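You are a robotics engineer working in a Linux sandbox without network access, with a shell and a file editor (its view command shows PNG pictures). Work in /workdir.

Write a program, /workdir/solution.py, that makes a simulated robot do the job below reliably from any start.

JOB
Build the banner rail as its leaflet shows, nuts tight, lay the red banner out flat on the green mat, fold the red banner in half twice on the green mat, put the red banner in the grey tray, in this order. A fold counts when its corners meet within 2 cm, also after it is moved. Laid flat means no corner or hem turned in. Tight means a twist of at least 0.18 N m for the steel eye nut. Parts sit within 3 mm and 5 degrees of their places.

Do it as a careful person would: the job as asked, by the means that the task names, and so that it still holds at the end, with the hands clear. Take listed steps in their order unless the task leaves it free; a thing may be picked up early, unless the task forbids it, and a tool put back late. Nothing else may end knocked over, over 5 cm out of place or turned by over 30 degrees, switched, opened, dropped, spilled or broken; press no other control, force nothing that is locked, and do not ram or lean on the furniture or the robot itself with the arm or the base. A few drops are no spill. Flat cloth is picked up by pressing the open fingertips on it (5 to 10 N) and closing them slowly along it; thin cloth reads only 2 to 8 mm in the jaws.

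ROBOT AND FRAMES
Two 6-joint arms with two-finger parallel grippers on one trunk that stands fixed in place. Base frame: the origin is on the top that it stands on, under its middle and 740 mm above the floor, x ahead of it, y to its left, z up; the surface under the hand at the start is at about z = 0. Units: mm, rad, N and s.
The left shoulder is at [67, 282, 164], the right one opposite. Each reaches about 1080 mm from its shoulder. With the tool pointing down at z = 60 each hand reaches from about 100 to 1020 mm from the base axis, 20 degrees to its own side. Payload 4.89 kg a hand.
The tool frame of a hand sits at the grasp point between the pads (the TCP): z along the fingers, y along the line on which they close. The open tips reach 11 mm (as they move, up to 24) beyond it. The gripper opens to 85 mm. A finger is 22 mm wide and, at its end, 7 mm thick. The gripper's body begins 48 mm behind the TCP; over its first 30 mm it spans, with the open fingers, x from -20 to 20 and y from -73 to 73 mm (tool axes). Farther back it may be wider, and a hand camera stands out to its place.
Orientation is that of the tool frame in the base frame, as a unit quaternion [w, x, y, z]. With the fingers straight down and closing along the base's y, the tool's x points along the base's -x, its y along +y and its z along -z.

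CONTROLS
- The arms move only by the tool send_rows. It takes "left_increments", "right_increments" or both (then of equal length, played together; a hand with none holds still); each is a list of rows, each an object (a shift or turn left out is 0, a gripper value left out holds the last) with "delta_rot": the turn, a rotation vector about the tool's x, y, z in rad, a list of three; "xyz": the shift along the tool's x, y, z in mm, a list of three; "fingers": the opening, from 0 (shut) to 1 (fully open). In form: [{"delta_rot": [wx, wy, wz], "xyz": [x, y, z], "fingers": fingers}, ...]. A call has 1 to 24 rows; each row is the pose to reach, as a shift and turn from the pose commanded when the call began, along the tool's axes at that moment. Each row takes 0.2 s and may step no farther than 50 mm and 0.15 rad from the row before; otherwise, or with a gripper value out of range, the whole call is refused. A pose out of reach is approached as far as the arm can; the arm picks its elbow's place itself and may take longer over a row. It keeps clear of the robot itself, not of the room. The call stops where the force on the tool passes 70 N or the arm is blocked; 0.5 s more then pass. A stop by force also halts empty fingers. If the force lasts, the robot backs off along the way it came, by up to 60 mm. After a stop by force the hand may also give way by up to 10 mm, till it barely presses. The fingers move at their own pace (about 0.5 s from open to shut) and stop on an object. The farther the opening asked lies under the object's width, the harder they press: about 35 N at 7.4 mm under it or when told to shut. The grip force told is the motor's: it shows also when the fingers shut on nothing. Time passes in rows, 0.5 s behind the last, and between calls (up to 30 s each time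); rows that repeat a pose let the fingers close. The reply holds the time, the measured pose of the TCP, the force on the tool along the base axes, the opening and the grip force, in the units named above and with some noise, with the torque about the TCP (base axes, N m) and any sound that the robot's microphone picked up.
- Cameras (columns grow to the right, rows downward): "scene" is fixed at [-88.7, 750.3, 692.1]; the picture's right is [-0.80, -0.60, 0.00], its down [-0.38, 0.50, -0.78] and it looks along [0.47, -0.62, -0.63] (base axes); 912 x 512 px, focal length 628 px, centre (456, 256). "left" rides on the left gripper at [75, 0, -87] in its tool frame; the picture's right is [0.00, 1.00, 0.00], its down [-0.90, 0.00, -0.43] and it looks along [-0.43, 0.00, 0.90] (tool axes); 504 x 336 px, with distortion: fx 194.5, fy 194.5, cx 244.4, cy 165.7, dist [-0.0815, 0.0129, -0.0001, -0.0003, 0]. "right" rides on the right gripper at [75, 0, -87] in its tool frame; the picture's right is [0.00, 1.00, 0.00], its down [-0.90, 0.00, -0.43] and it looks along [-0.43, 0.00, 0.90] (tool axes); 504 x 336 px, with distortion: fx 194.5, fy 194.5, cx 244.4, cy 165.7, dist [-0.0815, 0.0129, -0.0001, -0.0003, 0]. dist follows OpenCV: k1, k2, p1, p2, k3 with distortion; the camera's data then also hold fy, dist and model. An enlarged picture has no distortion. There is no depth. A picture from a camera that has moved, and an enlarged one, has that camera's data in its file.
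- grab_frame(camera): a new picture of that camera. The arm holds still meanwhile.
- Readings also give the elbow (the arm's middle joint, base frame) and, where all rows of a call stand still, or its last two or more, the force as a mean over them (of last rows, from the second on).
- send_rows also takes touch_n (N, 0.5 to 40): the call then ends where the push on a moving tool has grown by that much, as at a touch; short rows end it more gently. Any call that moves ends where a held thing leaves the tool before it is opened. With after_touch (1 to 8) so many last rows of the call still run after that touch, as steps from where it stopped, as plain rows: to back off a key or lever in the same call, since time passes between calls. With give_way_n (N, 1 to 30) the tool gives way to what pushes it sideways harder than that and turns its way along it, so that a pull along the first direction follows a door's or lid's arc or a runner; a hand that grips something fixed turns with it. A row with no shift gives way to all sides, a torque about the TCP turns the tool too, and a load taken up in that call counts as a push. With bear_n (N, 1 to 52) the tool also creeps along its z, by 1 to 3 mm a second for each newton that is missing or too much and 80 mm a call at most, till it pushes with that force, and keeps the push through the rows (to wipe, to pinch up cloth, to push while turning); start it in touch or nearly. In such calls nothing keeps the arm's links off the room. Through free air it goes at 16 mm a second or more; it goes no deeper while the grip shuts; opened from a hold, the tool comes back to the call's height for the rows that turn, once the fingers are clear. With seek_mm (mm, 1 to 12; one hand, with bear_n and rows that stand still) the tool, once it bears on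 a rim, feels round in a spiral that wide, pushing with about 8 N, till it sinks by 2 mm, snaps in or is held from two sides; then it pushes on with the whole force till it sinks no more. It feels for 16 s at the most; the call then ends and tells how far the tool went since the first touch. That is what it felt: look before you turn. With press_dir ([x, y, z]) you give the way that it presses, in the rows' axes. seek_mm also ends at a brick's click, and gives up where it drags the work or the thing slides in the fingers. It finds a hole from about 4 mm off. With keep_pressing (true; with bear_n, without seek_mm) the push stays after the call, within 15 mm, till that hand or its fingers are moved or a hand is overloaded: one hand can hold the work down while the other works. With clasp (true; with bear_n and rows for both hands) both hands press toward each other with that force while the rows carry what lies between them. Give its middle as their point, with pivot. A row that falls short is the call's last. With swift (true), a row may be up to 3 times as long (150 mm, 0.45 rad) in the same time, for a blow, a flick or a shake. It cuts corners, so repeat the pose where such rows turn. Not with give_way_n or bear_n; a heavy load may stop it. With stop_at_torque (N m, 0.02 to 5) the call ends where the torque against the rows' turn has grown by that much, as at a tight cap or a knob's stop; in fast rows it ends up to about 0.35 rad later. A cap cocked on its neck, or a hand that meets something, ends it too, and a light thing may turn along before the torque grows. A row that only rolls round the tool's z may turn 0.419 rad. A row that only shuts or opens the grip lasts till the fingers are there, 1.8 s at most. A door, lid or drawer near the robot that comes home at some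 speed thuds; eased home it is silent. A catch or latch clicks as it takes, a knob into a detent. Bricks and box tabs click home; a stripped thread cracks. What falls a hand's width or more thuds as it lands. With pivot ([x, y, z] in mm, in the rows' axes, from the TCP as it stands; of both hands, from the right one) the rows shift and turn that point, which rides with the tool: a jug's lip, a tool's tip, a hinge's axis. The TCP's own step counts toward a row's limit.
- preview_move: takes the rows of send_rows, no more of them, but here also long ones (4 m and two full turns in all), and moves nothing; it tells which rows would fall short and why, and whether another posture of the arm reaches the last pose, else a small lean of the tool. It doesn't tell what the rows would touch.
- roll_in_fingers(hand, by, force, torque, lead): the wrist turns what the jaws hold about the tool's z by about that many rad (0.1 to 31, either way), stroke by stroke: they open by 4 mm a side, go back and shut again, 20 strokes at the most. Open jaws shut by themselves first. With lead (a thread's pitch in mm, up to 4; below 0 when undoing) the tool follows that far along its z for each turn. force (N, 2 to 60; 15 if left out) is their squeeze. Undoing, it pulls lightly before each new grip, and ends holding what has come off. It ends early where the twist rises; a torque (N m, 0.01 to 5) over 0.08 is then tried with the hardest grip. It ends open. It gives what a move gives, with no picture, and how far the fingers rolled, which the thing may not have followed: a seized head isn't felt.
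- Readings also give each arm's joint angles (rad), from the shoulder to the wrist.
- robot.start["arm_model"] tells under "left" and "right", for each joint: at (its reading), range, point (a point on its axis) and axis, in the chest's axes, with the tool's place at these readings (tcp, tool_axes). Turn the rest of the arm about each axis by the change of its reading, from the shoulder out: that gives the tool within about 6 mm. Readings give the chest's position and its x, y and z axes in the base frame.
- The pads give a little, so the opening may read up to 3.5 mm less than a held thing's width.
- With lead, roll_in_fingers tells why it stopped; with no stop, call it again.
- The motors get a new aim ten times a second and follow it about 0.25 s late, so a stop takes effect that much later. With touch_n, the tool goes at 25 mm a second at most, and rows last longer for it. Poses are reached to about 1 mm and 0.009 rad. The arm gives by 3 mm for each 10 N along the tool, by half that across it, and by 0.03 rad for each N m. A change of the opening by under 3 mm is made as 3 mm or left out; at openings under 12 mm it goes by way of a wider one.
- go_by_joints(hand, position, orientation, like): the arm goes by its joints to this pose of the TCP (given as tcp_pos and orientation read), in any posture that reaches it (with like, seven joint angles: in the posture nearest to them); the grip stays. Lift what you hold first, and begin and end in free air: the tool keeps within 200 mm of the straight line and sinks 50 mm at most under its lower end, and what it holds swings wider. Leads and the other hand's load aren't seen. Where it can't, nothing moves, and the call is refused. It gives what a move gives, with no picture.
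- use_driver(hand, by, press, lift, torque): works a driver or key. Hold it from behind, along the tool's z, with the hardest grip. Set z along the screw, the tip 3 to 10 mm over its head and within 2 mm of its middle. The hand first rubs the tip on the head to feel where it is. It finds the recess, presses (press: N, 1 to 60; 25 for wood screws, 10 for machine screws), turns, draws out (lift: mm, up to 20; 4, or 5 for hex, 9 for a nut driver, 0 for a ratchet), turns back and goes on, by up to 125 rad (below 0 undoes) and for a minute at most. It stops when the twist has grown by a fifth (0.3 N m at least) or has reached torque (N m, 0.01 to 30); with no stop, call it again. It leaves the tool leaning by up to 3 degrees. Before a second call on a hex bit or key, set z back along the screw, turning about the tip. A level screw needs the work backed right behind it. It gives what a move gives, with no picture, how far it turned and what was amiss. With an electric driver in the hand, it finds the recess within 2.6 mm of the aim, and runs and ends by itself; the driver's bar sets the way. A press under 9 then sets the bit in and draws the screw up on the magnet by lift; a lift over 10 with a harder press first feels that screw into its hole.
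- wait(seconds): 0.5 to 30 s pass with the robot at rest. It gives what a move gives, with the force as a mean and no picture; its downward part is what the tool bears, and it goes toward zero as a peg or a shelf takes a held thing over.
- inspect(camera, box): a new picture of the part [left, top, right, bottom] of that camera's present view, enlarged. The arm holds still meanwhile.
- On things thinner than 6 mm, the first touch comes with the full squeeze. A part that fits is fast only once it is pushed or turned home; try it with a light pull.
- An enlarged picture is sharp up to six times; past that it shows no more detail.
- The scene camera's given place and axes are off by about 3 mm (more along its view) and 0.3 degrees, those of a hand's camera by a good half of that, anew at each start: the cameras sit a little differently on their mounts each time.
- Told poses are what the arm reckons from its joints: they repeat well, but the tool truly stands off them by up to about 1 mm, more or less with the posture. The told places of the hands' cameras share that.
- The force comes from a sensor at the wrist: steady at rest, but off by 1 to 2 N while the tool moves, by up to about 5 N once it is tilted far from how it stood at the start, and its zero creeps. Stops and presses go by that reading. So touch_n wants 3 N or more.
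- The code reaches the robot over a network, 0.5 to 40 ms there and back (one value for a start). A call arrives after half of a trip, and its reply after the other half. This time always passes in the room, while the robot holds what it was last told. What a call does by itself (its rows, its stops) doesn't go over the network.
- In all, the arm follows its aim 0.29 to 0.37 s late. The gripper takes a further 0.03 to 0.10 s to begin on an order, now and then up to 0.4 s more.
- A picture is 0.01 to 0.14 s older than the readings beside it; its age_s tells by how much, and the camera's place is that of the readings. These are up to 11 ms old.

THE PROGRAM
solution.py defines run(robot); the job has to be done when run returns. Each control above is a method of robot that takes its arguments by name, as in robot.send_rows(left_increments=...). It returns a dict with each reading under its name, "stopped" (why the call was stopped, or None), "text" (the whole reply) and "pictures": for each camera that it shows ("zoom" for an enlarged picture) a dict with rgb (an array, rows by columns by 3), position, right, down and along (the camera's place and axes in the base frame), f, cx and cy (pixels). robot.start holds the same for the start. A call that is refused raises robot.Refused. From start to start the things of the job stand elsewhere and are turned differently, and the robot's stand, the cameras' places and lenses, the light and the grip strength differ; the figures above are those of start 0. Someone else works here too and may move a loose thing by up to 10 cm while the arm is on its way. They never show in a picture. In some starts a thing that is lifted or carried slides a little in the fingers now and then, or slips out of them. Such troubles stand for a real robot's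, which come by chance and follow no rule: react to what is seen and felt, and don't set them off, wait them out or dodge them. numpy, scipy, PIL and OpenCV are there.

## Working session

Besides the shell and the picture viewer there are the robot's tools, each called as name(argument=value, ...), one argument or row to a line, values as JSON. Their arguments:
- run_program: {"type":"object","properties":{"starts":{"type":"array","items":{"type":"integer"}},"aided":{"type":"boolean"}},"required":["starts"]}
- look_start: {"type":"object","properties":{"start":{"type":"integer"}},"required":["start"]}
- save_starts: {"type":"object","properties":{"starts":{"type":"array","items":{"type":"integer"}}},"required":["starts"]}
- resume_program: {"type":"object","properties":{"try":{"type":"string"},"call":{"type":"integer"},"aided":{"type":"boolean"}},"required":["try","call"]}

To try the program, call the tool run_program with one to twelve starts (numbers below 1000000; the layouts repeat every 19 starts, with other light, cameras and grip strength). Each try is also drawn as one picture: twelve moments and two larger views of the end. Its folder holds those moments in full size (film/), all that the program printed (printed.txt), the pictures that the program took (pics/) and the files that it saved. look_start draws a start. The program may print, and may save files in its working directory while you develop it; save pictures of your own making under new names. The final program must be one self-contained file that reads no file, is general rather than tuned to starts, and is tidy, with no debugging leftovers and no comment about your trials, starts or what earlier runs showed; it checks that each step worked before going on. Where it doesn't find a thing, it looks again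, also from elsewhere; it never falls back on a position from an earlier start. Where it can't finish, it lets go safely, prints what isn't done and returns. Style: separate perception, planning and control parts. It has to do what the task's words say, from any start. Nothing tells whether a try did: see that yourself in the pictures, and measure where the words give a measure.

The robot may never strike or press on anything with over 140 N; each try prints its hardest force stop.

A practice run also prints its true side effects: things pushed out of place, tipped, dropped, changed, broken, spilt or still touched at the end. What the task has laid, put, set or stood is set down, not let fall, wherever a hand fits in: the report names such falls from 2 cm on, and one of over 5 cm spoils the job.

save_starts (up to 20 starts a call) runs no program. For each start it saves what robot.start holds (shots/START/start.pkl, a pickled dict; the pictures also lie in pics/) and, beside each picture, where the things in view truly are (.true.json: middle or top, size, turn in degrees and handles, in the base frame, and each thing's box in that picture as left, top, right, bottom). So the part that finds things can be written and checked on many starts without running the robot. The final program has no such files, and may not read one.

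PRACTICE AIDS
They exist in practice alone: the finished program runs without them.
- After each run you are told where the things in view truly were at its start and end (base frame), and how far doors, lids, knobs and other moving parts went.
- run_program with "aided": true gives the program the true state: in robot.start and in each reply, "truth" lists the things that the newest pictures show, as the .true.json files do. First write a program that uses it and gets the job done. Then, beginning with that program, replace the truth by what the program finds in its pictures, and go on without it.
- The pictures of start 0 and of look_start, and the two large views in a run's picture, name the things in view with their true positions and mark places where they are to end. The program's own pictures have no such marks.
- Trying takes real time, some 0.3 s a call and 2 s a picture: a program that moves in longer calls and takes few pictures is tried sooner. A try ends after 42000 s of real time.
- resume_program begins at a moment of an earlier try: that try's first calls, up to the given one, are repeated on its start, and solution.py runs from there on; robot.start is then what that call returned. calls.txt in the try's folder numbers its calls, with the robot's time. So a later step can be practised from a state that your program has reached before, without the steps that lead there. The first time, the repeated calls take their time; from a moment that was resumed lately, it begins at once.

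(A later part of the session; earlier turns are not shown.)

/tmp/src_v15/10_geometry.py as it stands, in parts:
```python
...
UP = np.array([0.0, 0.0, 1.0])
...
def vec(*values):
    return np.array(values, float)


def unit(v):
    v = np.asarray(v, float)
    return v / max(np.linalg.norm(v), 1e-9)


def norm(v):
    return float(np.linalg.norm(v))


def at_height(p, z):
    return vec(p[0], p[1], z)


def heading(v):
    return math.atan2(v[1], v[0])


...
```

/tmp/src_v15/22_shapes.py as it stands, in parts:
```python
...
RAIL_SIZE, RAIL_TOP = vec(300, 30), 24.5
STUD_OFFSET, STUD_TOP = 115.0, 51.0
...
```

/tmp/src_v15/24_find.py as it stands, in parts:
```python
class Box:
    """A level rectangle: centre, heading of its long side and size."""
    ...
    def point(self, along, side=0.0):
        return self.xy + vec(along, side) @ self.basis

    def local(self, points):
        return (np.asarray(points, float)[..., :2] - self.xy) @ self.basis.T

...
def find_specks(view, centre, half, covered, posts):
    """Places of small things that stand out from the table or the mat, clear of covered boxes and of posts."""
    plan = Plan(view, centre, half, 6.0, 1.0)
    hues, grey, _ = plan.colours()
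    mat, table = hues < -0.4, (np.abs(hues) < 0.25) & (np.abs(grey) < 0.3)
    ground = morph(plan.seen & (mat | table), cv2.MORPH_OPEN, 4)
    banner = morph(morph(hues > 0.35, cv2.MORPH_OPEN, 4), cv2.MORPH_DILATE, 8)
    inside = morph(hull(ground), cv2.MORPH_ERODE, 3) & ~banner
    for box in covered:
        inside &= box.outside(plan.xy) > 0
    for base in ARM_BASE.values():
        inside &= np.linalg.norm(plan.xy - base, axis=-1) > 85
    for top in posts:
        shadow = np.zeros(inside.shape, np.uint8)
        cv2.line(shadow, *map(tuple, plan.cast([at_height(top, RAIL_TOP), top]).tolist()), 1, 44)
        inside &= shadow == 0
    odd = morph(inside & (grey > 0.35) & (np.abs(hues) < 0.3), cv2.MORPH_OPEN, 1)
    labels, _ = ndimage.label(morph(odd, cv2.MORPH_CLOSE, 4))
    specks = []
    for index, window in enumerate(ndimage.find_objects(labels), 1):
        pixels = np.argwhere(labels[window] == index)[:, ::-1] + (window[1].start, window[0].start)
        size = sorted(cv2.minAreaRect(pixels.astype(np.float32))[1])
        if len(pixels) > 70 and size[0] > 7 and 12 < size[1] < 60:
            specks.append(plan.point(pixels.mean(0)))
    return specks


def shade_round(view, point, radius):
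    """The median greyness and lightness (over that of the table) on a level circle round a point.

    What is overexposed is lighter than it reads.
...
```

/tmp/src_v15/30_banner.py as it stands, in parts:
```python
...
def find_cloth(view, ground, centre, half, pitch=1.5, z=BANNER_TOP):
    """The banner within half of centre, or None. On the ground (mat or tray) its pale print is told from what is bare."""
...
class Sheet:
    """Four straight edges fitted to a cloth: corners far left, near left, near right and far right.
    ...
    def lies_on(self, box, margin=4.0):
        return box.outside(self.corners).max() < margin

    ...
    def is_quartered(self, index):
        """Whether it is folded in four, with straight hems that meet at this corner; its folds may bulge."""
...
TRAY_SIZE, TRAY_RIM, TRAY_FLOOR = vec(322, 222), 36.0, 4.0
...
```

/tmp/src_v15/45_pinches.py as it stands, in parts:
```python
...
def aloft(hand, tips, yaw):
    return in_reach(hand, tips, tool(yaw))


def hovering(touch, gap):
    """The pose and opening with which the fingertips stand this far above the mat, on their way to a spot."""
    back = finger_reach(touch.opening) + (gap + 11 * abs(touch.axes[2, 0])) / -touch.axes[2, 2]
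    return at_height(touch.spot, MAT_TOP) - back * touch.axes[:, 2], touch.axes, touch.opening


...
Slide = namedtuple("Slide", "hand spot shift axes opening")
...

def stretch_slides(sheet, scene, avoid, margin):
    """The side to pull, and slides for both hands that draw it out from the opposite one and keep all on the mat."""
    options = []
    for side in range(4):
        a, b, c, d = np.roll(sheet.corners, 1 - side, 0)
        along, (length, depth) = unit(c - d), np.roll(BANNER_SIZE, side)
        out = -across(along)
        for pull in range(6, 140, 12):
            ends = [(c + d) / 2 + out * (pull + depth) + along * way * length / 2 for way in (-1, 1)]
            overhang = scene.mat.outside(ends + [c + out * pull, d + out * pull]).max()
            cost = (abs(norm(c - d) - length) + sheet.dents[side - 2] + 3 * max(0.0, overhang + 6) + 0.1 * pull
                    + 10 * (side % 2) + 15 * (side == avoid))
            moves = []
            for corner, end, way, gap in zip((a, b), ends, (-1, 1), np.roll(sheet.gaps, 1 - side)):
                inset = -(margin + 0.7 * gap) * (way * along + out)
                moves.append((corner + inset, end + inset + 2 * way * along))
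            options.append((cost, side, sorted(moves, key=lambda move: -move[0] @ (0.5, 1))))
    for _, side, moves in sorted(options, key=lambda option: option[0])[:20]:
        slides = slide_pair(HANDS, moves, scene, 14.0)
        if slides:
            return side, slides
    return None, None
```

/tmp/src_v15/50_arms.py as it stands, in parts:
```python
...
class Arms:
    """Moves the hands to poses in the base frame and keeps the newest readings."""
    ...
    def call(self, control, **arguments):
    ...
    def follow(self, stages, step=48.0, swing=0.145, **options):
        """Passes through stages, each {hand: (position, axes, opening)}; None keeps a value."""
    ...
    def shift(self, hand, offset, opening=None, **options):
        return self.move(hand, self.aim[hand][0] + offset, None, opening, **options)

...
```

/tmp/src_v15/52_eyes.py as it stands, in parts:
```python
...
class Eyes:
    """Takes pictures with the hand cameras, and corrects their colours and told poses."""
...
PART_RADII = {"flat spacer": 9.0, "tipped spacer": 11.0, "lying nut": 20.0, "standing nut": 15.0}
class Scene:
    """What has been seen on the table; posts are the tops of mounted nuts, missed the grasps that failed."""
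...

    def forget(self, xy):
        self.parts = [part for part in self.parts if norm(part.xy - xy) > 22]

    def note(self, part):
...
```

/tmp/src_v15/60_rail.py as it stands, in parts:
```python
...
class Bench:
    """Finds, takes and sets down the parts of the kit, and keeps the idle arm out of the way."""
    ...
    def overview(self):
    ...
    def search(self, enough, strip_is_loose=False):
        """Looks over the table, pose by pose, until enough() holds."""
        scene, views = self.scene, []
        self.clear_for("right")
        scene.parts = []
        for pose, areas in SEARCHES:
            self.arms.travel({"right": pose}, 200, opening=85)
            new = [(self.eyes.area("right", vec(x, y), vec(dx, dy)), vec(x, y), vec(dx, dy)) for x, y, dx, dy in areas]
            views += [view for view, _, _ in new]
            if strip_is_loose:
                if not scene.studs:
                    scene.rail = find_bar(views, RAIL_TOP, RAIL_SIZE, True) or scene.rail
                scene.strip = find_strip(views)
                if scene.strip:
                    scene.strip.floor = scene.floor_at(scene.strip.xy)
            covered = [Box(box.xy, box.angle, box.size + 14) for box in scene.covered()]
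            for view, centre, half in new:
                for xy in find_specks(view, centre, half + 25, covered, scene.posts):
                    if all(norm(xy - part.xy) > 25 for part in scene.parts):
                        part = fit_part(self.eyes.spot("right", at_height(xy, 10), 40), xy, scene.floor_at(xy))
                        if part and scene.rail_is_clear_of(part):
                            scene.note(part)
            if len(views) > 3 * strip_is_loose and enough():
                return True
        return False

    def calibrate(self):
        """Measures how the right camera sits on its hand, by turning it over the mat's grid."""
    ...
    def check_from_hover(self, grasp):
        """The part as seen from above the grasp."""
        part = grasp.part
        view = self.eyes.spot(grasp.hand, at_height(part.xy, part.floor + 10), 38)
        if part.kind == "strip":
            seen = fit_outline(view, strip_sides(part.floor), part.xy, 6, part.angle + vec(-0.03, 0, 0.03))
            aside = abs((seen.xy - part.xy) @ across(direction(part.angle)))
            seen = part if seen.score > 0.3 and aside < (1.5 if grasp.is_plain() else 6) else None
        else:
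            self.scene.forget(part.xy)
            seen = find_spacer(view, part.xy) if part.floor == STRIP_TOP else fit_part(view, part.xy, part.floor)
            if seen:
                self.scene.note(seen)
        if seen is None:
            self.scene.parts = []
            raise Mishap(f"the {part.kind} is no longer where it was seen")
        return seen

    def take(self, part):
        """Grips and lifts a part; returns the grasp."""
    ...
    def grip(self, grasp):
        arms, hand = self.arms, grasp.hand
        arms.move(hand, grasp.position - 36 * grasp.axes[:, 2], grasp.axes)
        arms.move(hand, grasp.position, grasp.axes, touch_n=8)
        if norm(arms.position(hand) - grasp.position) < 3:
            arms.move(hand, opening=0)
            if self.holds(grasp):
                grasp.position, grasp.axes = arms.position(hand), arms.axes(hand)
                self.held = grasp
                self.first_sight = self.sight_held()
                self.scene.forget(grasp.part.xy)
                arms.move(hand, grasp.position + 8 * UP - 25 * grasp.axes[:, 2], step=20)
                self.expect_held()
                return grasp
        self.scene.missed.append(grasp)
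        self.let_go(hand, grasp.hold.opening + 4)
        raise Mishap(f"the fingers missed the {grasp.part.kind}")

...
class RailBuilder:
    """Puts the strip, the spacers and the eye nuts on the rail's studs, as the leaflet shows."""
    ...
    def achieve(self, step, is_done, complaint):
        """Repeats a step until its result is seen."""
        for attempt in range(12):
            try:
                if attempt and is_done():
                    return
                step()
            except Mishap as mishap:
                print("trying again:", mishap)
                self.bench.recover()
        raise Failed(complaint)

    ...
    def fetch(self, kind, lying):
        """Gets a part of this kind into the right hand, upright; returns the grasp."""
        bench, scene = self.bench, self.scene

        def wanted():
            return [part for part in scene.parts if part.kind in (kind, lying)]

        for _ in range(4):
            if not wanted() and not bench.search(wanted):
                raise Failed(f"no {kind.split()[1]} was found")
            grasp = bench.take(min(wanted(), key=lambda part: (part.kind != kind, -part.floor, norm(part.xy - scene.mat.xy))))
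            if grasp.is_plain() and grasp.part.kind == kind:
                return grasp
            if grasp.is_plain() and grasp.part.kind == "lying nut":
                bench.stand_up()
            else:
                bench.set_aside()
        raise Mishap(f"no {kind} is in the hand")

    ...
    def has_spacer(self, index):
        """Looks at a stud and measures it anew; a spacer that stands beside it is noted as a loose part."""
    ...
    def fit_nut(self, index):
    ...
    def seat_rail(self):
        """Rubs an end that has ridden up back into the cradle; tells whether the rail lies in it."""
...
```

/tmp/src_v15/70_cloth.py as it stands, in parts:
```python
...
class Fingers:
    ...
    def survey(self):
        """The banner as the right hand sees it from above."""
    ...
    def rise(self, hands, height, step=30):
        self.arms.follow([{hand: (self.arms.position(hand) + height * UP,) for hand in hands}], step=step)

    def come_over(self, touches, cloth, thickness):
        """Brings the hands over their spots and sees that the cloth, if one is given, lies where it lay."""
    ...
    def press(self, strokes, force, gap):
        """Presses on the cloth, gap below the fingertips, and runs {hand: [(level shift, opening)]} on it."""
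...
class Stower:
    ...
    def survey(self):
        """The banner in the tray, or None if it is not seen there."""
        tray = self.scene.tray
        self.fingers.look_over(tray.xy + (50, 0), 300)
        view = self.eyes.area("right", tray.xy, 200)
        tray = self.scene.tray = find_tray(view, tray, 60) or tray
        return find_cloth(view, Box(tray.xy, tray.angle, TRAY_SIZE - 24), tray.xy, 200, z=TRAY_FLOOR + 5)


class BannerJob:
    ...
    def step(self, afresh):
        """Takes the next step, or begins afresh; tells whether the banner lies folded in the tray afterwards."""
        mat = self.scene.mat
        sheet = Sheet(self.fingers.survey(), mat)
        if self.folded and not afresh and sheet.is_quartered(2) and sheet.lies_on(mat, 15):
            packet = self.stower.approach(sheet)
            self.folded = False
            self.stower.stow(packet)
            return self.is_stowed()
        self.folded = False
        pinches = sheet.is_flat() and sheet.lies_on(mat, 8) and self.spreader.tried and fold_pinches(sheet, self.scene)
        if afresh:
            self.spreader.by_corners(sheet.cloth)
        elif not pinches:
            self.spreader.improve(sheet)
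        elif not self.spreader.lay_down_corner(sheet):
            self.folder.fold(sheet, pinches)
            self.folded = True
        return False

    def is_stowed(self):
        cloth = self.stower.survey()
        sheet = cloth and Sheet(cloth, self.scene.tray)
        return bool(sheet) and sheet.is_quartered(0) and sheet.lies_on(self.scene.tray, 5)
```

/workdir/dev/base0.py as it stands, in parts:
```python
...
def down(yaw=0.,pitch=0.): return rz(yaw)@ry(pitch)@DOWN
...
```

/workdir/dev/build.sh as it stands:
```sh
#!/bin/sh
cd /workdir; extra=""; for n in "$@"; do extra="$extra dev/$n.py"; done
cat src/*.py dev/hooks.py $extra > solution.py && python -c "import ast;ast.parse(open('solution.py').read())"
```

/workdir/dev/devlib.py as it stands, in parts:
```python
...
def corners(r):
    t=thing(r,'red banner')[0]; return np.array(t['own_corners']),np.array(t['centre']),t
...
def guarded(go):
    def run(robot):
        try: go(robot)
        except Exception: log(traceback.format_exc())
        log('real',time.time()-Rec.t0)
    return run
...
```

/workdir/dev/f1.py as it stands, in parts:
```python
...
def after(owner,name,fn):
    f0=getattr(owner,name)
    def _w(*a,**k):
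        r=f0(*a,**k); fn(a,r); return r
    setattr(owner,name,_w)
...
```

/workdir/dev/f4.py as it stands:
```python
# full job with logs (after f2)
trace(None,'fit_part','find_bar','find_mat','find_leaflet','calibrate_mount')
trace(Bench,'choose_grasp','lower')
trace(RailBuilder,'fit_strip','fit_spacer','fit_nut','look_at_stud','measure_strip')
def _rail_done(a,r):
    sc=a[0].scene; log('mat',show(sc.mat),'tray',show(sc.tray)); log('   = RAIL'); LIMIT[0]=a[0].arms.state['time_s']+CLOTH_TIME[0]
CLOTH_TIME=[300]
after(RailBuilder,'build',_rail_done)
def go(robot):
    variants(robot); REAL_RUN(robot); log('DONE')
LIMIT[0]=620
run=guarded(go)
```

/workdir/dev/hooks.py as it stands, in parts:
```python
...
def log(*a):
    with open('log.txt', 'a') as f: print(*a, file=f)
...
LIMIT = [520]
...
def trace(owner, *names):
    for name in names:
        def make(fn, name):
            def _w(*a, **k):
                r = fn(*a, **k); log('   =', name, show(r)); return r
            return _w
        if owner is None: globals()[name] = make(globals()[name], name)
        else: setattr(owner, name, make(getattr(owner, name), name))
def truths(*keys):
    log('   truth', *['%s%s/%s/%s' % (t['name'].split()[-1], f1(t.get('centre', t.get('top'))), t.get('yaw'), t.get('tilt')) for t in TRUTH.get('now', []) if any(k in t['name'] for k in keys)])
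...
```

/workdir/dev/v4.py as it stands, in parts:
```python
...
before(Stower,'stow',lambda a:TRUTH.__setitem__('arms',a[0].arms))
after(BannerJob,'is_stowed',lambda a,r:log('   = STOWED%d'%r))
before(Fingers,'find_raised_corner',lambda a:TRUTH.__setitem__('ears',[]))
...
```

```bash
cd /workdir; python - <<'EOF'
import re
def sub(path, old, new):
    s=open(path).read(); assert s.count(old)==1,(path,old,s.count(old)); open(path,'w').write(s.replace(old,new))
# tray corner
sub('src/45_pinches.py','''def stretch_slides(sheet, scene, avoid, margin):''','''def packet_wipe(sheet, tray):
    """A wipe out over the four corners of the banner in the tray, clear of the rim."""
    out, inner = unit(tray.basis[0] - tray.basis[1]), TRAY_SIZE / 2 - 22
    end = tray.point(*np.clip(tray.local(sheet.corners[0] - 4 * out), -inner, inner))
    return Slide("right", end - 56 * out, 56 * out, aloft("right", at_height(end, TRAY_FLOOR), heading(out))[1], 0.0)


def stretch_slides(sheet, scene, avoid, margin):''')
sub('src/70_cloth.py','''        """The banner in the tray, or None if it is not seen there."""''','''        """The banner in the tray, or None if it is not seen within the rim."""''')
sub('src/70_cloth.py','''        return find_cloth(view, Box(tray.xy, tray.angle, TRAY_SIZE - 24), tray.xy, 200, z=TRAY_FLOOR + 5)
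''','''        cloth = find_cloth(view, Box(tray.xy, tray.angle, TRAY_SIZE - 24), tray.xy, 200, z=TRAY_FLOOR + 5)
        sheet = cloth and Sheet(cloth, tray)
        return sheet if sheet and sheet.lies_on(tray, 5) else None

    def press_corners(self, sheet):
        """Wipes out over the corners, of which the jaws may have left the upper ones standing, and presses them down."""
        wipe = packet_wipe(sheet, self.scene.tray)
        self.fingers.come_over([wipe], None, 0.0)
        self.arms.follow([{"right": hovering(wipe._replace(spot=wipe.spot + share * wipe.shift), gap)}
                          for share, gap in ((0, 50), (0, 15), (1, 15))], step=15, touch_n=8)
        self.fingers.press({"right": []}, 6.0, 6.0)
        self.fingers.rise(["right"], 50)

    def finish(self):
        """Tidies the banner in the tray; tells whether it lies there folded."""
        sheet = self.survey()
        if sheet:
            self.press_corners(sheet)
            sheet = self.survey()
        return bool(sheet) and sheet.is_quartered(0)
''')
sub('src/70_cloth.py','''            return self.is_stowed()''','''            return self.stower.finish()''')
s=open('src/70_cloth.py').read(); i=s.index('\n    def is_stowed(self):'); open('src/70_cloth.py','w').write(s[:i])
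sub('dev/v4.py',"after(BannerJob,'is_stowed'","after(Stower,'finish'")
# rail
sub('src/60_rail.py','''                self.held = grasp
                self.first_sight''','''                self.held, self.scene.missed = grasp, []
                self.first_sight''')
sub('src/60_rail.py','''        if seen is None:
            self.scene.parts = []
''','''        if seen is None:
            self.scene.parts = []
            self.scene.missed.append(grasp)
''')
sub('src/60_rail.py','for attempt in range(12):','for attempt in range(24):')
sub('src/60_rail.py','''            grasp = bench.take(min(wanted(), key=lambda part: (part.kind != kind, -part.floor, norm(part.xy - scene.mat.xy))))
''','''            grasp = bench.take(min(wanted(), key=lambda part: (
                scene.misses_at(part.xy) // 2, part.kind != kind, -part.floor, norm(part.xy - scene.mat.xy))))
''')
sub('src/52_eyes.py','''    def forget(self, xy):
        self.parts = [part for part in self.parts if norm(part.xy - xy) > 22]
''','''    def misses_at(self, xy):
        return sum(norm(grasp.part.xy - xy) < 17 for grasp in self.missed)

    def forget(self, xy):
        self.parts = [part for part in self.parts if norm(part.xy - xy) > 17]
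''')
sub('src/24_find.py','''        size = sorted(cv2.minAreaRect(pixels.astype(np.float32))[1])
        if len(pixels) > 70 and size[0] > 7 and 12 < size[1] < 60:
            specks.append(plan.point(pixels.mean(0)))
    return specks
''','''        size = sorted(cv2.minAreaRect(pixels.astype(np.float32))[1])
        if len(pixels) > 70 and size[0] > 7 and 12 < size[1] < 60:
            specks.append(plan.point(pixels.mean(0)))
        if size[0] > 15 and 48 < size[1] < 95:  # as large as two parts that touch
            offsets = pixels - pixels.mean(0)
            along = offsets @ np.linalg.svd(offsets, full_matrices=False)[2][0]
            specks += [plan.point(pixels[way * along > 0].mean(0)) for way in (-1, 1)]
    return specks
''')
sub('src/60_rail.py','if all(norm(xy - part.xy) > 25 for part in scene.parts):','if all(norm(xy - part.xy) > PART_RADII[part.kind] + 2 for part in scene.parts):')
EOF
tail -8 src/70_cloth.py; tail -4 runs/103_start2037/calls.txt; ls runs/103_start2037/pics | tail -30 | grep png | tr '\n' ' '; grep -n "grab_frame" runs/103_start2037/calls.txt | tail -5
```

```text
        if afresh:
            self.spreader.by_corners(sheet.cloth)
        elif not pinches:
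            self.spreader.improve(sheet)
        elif not self.spreader.lay_down_corner(sheet):
            self.folder.fold(sheet, pinches)
            self.folded = True
        return False
349 390.3 s inspect
350 393.7 s send_rows
351 394.6 s send_rows
352 395.6 s send_rows
357_zoom.png 360_zoom.png 363_zoom.png 366_zoom.png 368_zoom.png 369_zoom.png 370_zoom.png 372_zoom.png 373_zoom.png 374_zoom.png 375_zoom.png 376_zoom.png 381_zoom.png 386_zoom.png 389_zoom.png 1:1 0.0 s grab_frame
2:2 0.1 s grab_frame
4:4 4.6 s grab_frame
```

```bash
cd /workdir; cat > dev/w3.py <<'EOF'
# resume with strip and spacers on: go on with the nuts
def thing(name):
    return next(t for t in TRUTH['now'] if t['name']==name)
trace(None,'find_specks')
def go(robot):
    LIMIT[0]=robot.start['time_s']+700
    arms=Arms(robot); eyes=Eyes(arms); scene=Scene(); bench=Bench(arms,eyes,scene)
    arms.shift('right',60*UP)
    bench.overview(); arms.call('grab_frame',camera='scene'); truths('nut','spacer','rail','strip')
    t=thing('banner rail'); scene.rail=Box(vec(*t['centre'][:2]),0.0,RAIL_SIZE)
    b=RailBuilder(arms,eyes,scene,bench); bench.calibrate()
    scene.studs=[scene.rail.point(s*STUD_OFFSET) for s in (-1,1)]
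    for i in range(2): b.has_spacer(i)
    b.home=list(scene.studs)
    for index in range(2):
        b.achieve(lambda: b.fit_nut(index), lambda: len(scene.posts) > index, "an eye nut is not tight")
    log('seat',b.seat_rail()); log('DONE')
run=guarded(go)
EOF
dev/build.sh f2 v4 v6 f4 n4 w3
```

```text
(no output)
```

resume_program(
  try="103_start2037",
  call=352,
  aided=true,
)

```text
start 2037: the program ran to its end; ended at 400 s after 6 calls; force stops 0; side effects: none; picture: runs/106_start2037/film.png
truly, at the start (base frame, mm): black clamp strip middle [284.0, 264.0, 5.0], turned 1.0 degrees; white nylon spacer middle [188.0, 314.0, 5.0], turned 52.0 degrees; white nylon spacer middle [377.0, 425.0, 5.0], turned -130.0 degrees; steel eye nut middle [263.0, 392.0, 8.0], turned 166.0 degrees; steel eye nut middle [450.0, 377.0, 8.0], turned 155.0 degrees; red banner middle [323.0, -114.0, 22.0], its own corners [[215.0, -198.0, 4.0], [311.0, -188.0, 4.0], [486.0, -181.0, 4.0], [342.0, -17.0, 4.0]], 33% lying open; banner rail leaflet middle [600.0, 178.0, 133.0], turned -91.0 degrees; banner rail middle [322.0, 185.0, 29.0], turned 0.0 degrees
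truly, at the end (base frame, mm): black clamp strip middle [322.0, 186.0, 29.0], turned 0.0 degrees; white nylon spacer middle [208.0, 185.0, 38.0], turned -89.0 degrees; white nylon spacer middle [437.0, 186.0, 38.0], turned 174.0 degrees; steel eye nut middle [211.0, 105.0, 11.0], turned -137.0 degrees; steel eye nut middle [198.0, 144.0, 9.0], turned -148.0 degrees; red banner middle [323.0, -114.0, 22.0], its own corners [[215.0, -198.0, 4.0], [311.0, -188.0, 4.0], [486.0, -181.0, 4.0], [342.0, -17.0, 4.0]], 33% lying open; green mat top [322.0, -150.0, 3.0], turned -90.0 degrees; grey tray top [346.0, -604.0, 4.0], turned -77.0 degrees
```

```bash
cd /workdir; cat runs/106_start2037/log.txt | cut -c1-230
```

```text
1   pic 001___init__
2   pic 002___init__
3 396.7 go<run  r(224.3,96.4,190.9) F(-1.8,-0.5,0.2) T-0.13 j-1.32 w44.1 
4 399.4 overview<go  l(-241.3,793.7,350.4) F(0.0,-0.1,0.3) T-0.02 j-0.27 w44.1 r(345.4,1.0,440.5) F(-1.2,-0.2,0.0) T-0.01 j0.71 w44.1 
5   pic 003_overview
   = find_mat [box (320.1,-149.0) 89.8 (560.0,340.0)]
   = find_leaflet [box (601.6,186.0) 90.0 (454.0,195.0)]
6   pic 004_go
   truth strip(322.0,186.0,29.0)/0.0/0 spacer(208.0,185.0,38.0)/-89.0/0 spacer(437.0,186.0,38.0)/174.0/0 nut(211.0,105.0,11.0)/-137.0/105 nut(198.0,144.0,9.0)/-148.0/112
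Traceback (most recent call last):
  File "solution.py", line 2990, in run
    try: go(robot)
         ~~^^^^^^^
  File "solution.py", line 3124, in go
    t=thing('banner rail'); scene.rail=Box(vec(*t['centre'][:2]),0.0,RAIL_SIZE)
  File "solution.py", line 3117, in thing
    return next(t for t in TRUTH['now'] if t['name']==name)
StopIteration

real 269.4087634086609
```

```bash
cd /workdir; sed -i "s/thing('banner rail')/thing('black clamp strip')/" dev/w3.py; dev/build.sh f2 v4 v6 f4 n4 w3
```

```text
(no output)
```

resume_program(
  try="103_start2037",
  call=352,
  aided=true,
)

```text
start 2037: the program ran to its end; ended at 674 s after 162 calls; force stops 0; side effects: none; picture: runs/107_start2037/film.png
truly, at the start (base frame, mm): black clamp strip middle [284.0, 264.0, 5.0], turned 1.0 degrees; white nylon spacer middle [188.0, 314.0, 5.0], turned 52.0 degrees; white nylon spacer middle [377.0, 425.0, 5.0], turned -130.0 degrees; steel eye nut middle [263.0, 392.0, 8.0], turned 166.0 degrees; steel eye nut middle [450.0, 377.0, 8.0], turned 155.0 degrees; red banner middle [323.0, -114.0, 22.0], its own corners [[215.0, -198.0, 4.0], [311.0, -188.0, 4.0], [486.0, -181.0, 4.0], [342.0, -17.0, 4.0]], 33% lying open; banner rail leaflet middle [600.0, 178.0, 133.0], turned -91.0 degrees; banner rail middle [322.0, 185.0, 29.0], turned 0.0 degrees
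truly, at the end (base frame, mm): black clamp strip middle [322.0, 185.0, 28.0], turned 0.0 degrees; white nylon spacer middle [437.0, 186.0, 38.0], turned 176.0 degrees; steel eye nut middle [206.0, 186.0, 63.0], turned 1.0 degrees; steel eye nut middle [436.0, 186.0, 63.0], turned 0.0 degrees; red banner middle [323.0, -114.0, 22.0], its own corners [[215.0, -198.0, 4.0], [311.0, -188.0, 4.0], [486.0, -181.0, 4.0], [342.0, -17.0, 4.0]], 33% lying open; grey tray top [346.0, -604.0, 4.0], turned -77.0 degrees; banner rail middle [321.0, 186.0, 29.0], turned 0.0 degrees; banner rail leaflet middle [600.0, 178.0, 133.0], turned -91.0 degrees
```

```bash
cd /workdir; grep -v "pic \|tap_on\|regrip\|screw_down\|tighten\|calibrate\|feel_strip" runs/107_start2037/log.txt | cut -c1-170 | sed -n 8,120p
```

```text
   = find_spacer [flat spacer (207.5,185.1) 0 s0.70]
   = has_spacer True
19 413.2 look_down<has_spacer  r(457.4,185.4,116.1) F(-0.3,-0.4,-0.2) T0.00 j0.80 w44.1 
   = find_spacer [flat spacer (436.6,186.4) 0 s0.72]
   = has_spacer True
21 414.8 look_down<has_spacer  r(226.3,184.9,116.1) F(-0.9,-0.6,-0.1) T0.00 j1.09 w44.1 
   = find_spacer [flat spacer (207.5,185.1) 0 s0.70]
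   = has_spacer True
23 416.8 search<fetch  r(449.3,169.0,360.2) F(-0.7,-0.8,-0.1) T0.00 j0.79 w85.1 
   = find_specks ()
   = find_specks ()
   = find_specks ((284.6,-126.0))
   = fit_part None
28 420.0 search<fetch  r(229.7,169.6,359.5) F(-0.5,-0.1,-0.2) T0.02 j-2.12 w85.1 
   = find_specks ((186.1,148.7) (203.7,148.0))
   = fit_part [lying nut (199.4,142.1) 122 s0.38]
   = find_specks ((-29.4,439.6))
   = fit_part None
   = find_specks ((290.8,-123.2) (209.9,105.1) (196.6,139.7))
   = fit_part None
   = fit_part [lying nut (213.8,103.7) 129 s0.46]
   = choose_grasp [grasp lying nut right o-16 yaw2.25 lean0.00>0.00]
37 425.0 take<fetch  r(223.6,91.7,84.0) F(-0.2,-0.5,-0.1) T0.02 j-1.24 w30.8 
   = fit_part [lying nut (213.2,102.9) 130 s0.41]
39 426.7 grip<take  r(223.6,90.4,64.8) F(-0.6,0.4,-0.5) T0.02 j-1.26 w30.8 
40 428.8 grip<take touch_n=8 r(223.8,90.7,28.0) F(-0.3,-0.8,-0.1) T-0.01 j-1.26 w30.8 
41 429.8 grip<take  r(223.7,90.7,28.1) F(-0.2,-0.9,0.4) T0.00 j-1.26 w21.7 
42 430.9 grip<take  r(223.6,90.6,61.1) F(-0.1,0.0,-0.7) T-0.02 j-1.26 w21.7 
43 432.9 stand_up<fetch  r(238.6,41.0,142.4) F(-3.7,-0.3,0.0) T-0.43 j-0.77 w21.7 
44 436.9 stand_up<fetch  l(240.5,131.1,193.8) F(-1.5,-1.3,-1.7) T0.12 j-0.39 w25.8 
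45 438.3 stand_up<fetch  l(240.3,84.3,158.9) F(-1.6,-0.8,-1.9) T0.14 j0.07 w25.8 
46 439.3 stand_up<fetch  l(240.5,84.1,159.3) F(-1.6,-1.6,-0.4) T0.16 j0.06 w6.1 
47 440.4 let_go<stand_up  r(239.6,40.6,142.3) F(-3.7,-0.5,-0.1) T-0.42 j-0.78 w40.3 
48 441.4 let_go<stand_up  r(238.1,0.7,170.9) F(-3.3,-0.4,0.4) T-0.36 j-0.94 w40.3 
49 442.9 stand_up<fetch  r(238.3,-190.4,219.6) F(-1.6,-0.2,-0.4) T-0.09 j-1.45 w40.3 
50 445.0 stand_up<fetch  l(240.7,70.5,56.1) F(0.0,0.1,0.4) T-0.01 j0.75 w6.1 
51 446.4 lower<stand_up touch_n=4 l(240.0,70.7,44.4) F(0.3,0.0,1.4) T0.01 j0.75 w6.1 STOP the force on the tool changed by as much as w
   = lower 10.42
52 447.5 let_go<stand_up  l(240.0,70.7,44.3) F(-0.1,-0.1,0.5) T0.00 j0.75 w25.8 
53 448.5 let_go<stand_up  l(240.0,70.7,94.3) F(-0.3,0.2,-0.3) T-0.02 j0.75 w25.8 
54 453.0 clear_for<choose_grasp  l(-239.3,794.9,350.9) F(0.4,-0.2,0.4) T-0.01 j-0.28 w25.8 
   = choose_grasp [grasp standing nut right o0 yaw0.00 lean0.00>0.00]
56 455.1 take<fetch  r(238.0,69.9,98.9) F(-0.3,-0.5,-0.1) T0.00 j0.96 w23.6 
   = fit_part [standing nut (237.6,71.4) 180 s0.63]
58 456.8 grip<take  r(236.8,72.0,80.0) F(-0.7,-0.3,0.3) T0.01 j0.96 w23.6 
59 458.9 grip<take touch_n=8 r(236.9,71.8,43.9) F(-0.2,-0.9,0.2) T0.00 j0.96 w23.6 
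60 459.9 grip<take  r(236.7,71.4,43.8) F(-0.5,-0.7,0.2) T0.01 j0.96 w6.1 
   = SIGHT standing nut (0.2,0.3)
   truth spacer(208.0,185.0,38.0)/-89.0/0 spacer(437.0,186.0,38.0)/174.0/0 nut(238.0,71.0,23.0)/-180.0/0 nut(198.0,144.0,9.0)/-148.0/111
62 461.1 grip<take  r(236.7,71.3,76.6) F(-0.7,-0.6,-1.1) T-0.03 j0.96 w6.1 
   = SIGHT standing nut (0.3,-0.1)
   truth spacer(208.0,185.0,38.0)/-89.0/0 spacer(437.0,186.0,38.0)/174.0/0 nut(207.0,185.0,82.0)/6.0/0 nut(198.0,144.0,9.0)/-148.0/111
   = lower 1.88
   = lower -1.88
   = fit_nut None
96 545.2 look_down<has_spacer  r(456.1,186.9,115.7) F(-0.6,-0.1,-0.2) T0.01 j0.80 w39.9 
   = find_spacer [flat spacer (437.0,185.3) 0 s0.71]
   = has_spacer True
   = choose_grasp [grasp lying nut right o-16 yaw2.12 lean0.00>0.00]
99 548.0 take<fetch  r(207.8,128.3,80.7) F(-0.2,-0.3,0.6) T0.02 j-1.06 w30.8 
   = fit_part [lying nut (198.2,142.7) 123 s0.33]
101 550.6 grip<take  r(207.6,129.6,62.0) F(0.4,-0.6,-0.2) T0.02 j-1.09 w30.8 
102 552.7 grip<take touch_n=8 r(207.8,128.8,26.5) F(-0.6,-1.4,4.1) T0.00 j-1.09 w30.8 
103 554.0 grip<take  r(208.0,128.8,27.3) F(-1.0,-1.9,4.6) T0.03 j-1.09 w21.7 
104 555.0 grip<take  r(208.8,129.0,60.2) F(-0.3,-0.3,-0.6) T-0.01 j-1.09 w21.7 
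105 557.1 stand_up<fetch  r(239.1,39.1,143.8) F(-2.7,-0.6,0.1) T-0.29 j-0.78 w21.7 
106 561.1 stand_up<fetch  l(237.3,129.2,194.1) F(-2.1,-1.4,-1.8) T0.19 j-0.39 w25.8 
107 562.4 stand_up<fetch  l(237.3,81.9,159.9) F(-2.4,-1.1,-1.2) T0.23 j0.08 w25.8 
108 563.4 stand_up<fetch  l(237.4,82.1,159.7) F(-2.3,-1.0,-1.3) T0.29 j0.08 w6.1 
109 564.5 let_go<stand_up  r(239.0,38.6,143.3) F(-3.0,-0.5,0.4) T-0.31 j-0.78 w40.3 
110 565.5 let_go<stand_up  r(237.9,-1.0,172.5) F(-3.3,-0.1,0.5) T-0.39 j-0.94 w40.3 
111 567.2 stand_up<fetch  r(238.2,-189.7,220.8) F(-1.7,0.4,0.5) T-0.08 j-1.43 w40.3 
112 569.2 stand_up<fetch  l(237.3,68.4,55.9) F(-0.6,-0.1,0.8) T0.00 j0.75 w6.1 
113 570.6 lower<stand_up touch_n=4 l(237.4,69.1,45.3) F(-0.4,-0.4,1.5) T-0.02 j0.75 w6.1 STOP the force on the tool changed by as much as w
   = lower 11.32
114 571.7 let_go<stand_up  l(237.4,69.1,45.3) F(-0.5,-0.2,0.5) T0.00 j0.75 w25.8 
115 572.7 let_go<stand_up  l(237.3,69.2,95.3) F(-0.5,-0.1,-0.1) T-0.03 j0.75 w25.8 
116 577.2 clear_for<choose_grasp  l(-241.7,791.5,353.6) F(-0.5,-0.7,0.2) T-0.02 j-0.29 w25.8 
   = choose_grasp [grasp standing nut right o0 yaw0.00 lean0.00>0.00]
118 579.2 take<fetch  r(239.6,69.8,99.3) F(-0.3,-0.6,0.0) T0.01 j0.97 w23.6 
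   = fit_part [standing nut (239.4,69.0) 179 s0.61]
120 581.0 grip<take  r(239.9,68.8,80.4) F(-0.1,-0.6,0.8) T0.01 j0.98 w23.6 
121 583.1 grip<take touch_n=8 r(239.7,69.1,43.9) F(0.0,-0.7,0.5) T0.04 j0.98 w23.6 
122 584.2 grip<take  r(239.7,69.2,44.0) F(-0.4,-0.6,0.8) T0.02 j0.98 w6.1 
   = SIGHT standing nut (0.3,0.2)
   truth spacer(207.0,184.0,38.0)/-106.0/0 spacer(437.0,185.0,38.0)/175.0/0 nut(206.0,185.0,63.0)/1.0/0 nut(239.0,69.0,23.0)/179.0/0
124 585.4 grip<take  r(240.5,69.6,77.3) F(-0.7,-0.1,-1.0) T-0.02 j0.98 w6.1 
   = SIGHT standing nut (0.1,0.1)
   truth spacer(207.0,184.0,38.0)/-106.0/0 spacer(437.0,185.0,38.0)/175.0/0 nut(206.0,185.0,63.0)/1.0/0 nut(437.0,184.0,82.0)/6.0/0
   = lower 1.81
   = lower -2.11
   = fit_nut None
   = lower -0.30
   = lower -0.50
162 674.1 seat_rail<go  r(251.8,186.2,136.9) F(-0.5,-0.2,-0.4) T-0.01 j1.05 w0.0 
   = seat_rail True
seat True
DONE
real 335.57962918281555
```

```bash
cd /workdir; cp -r src /tmp/src_v16; sed -i 's/CLOTH_TIME=\[300\]/CLOTH_TIME=[600]/; s/^LIMIT\[0\]=620/LIMIT[0]=1000/' dev/f4.py; dev/build.sh f2 v4 v6 f4
```

```text
(no output)
```

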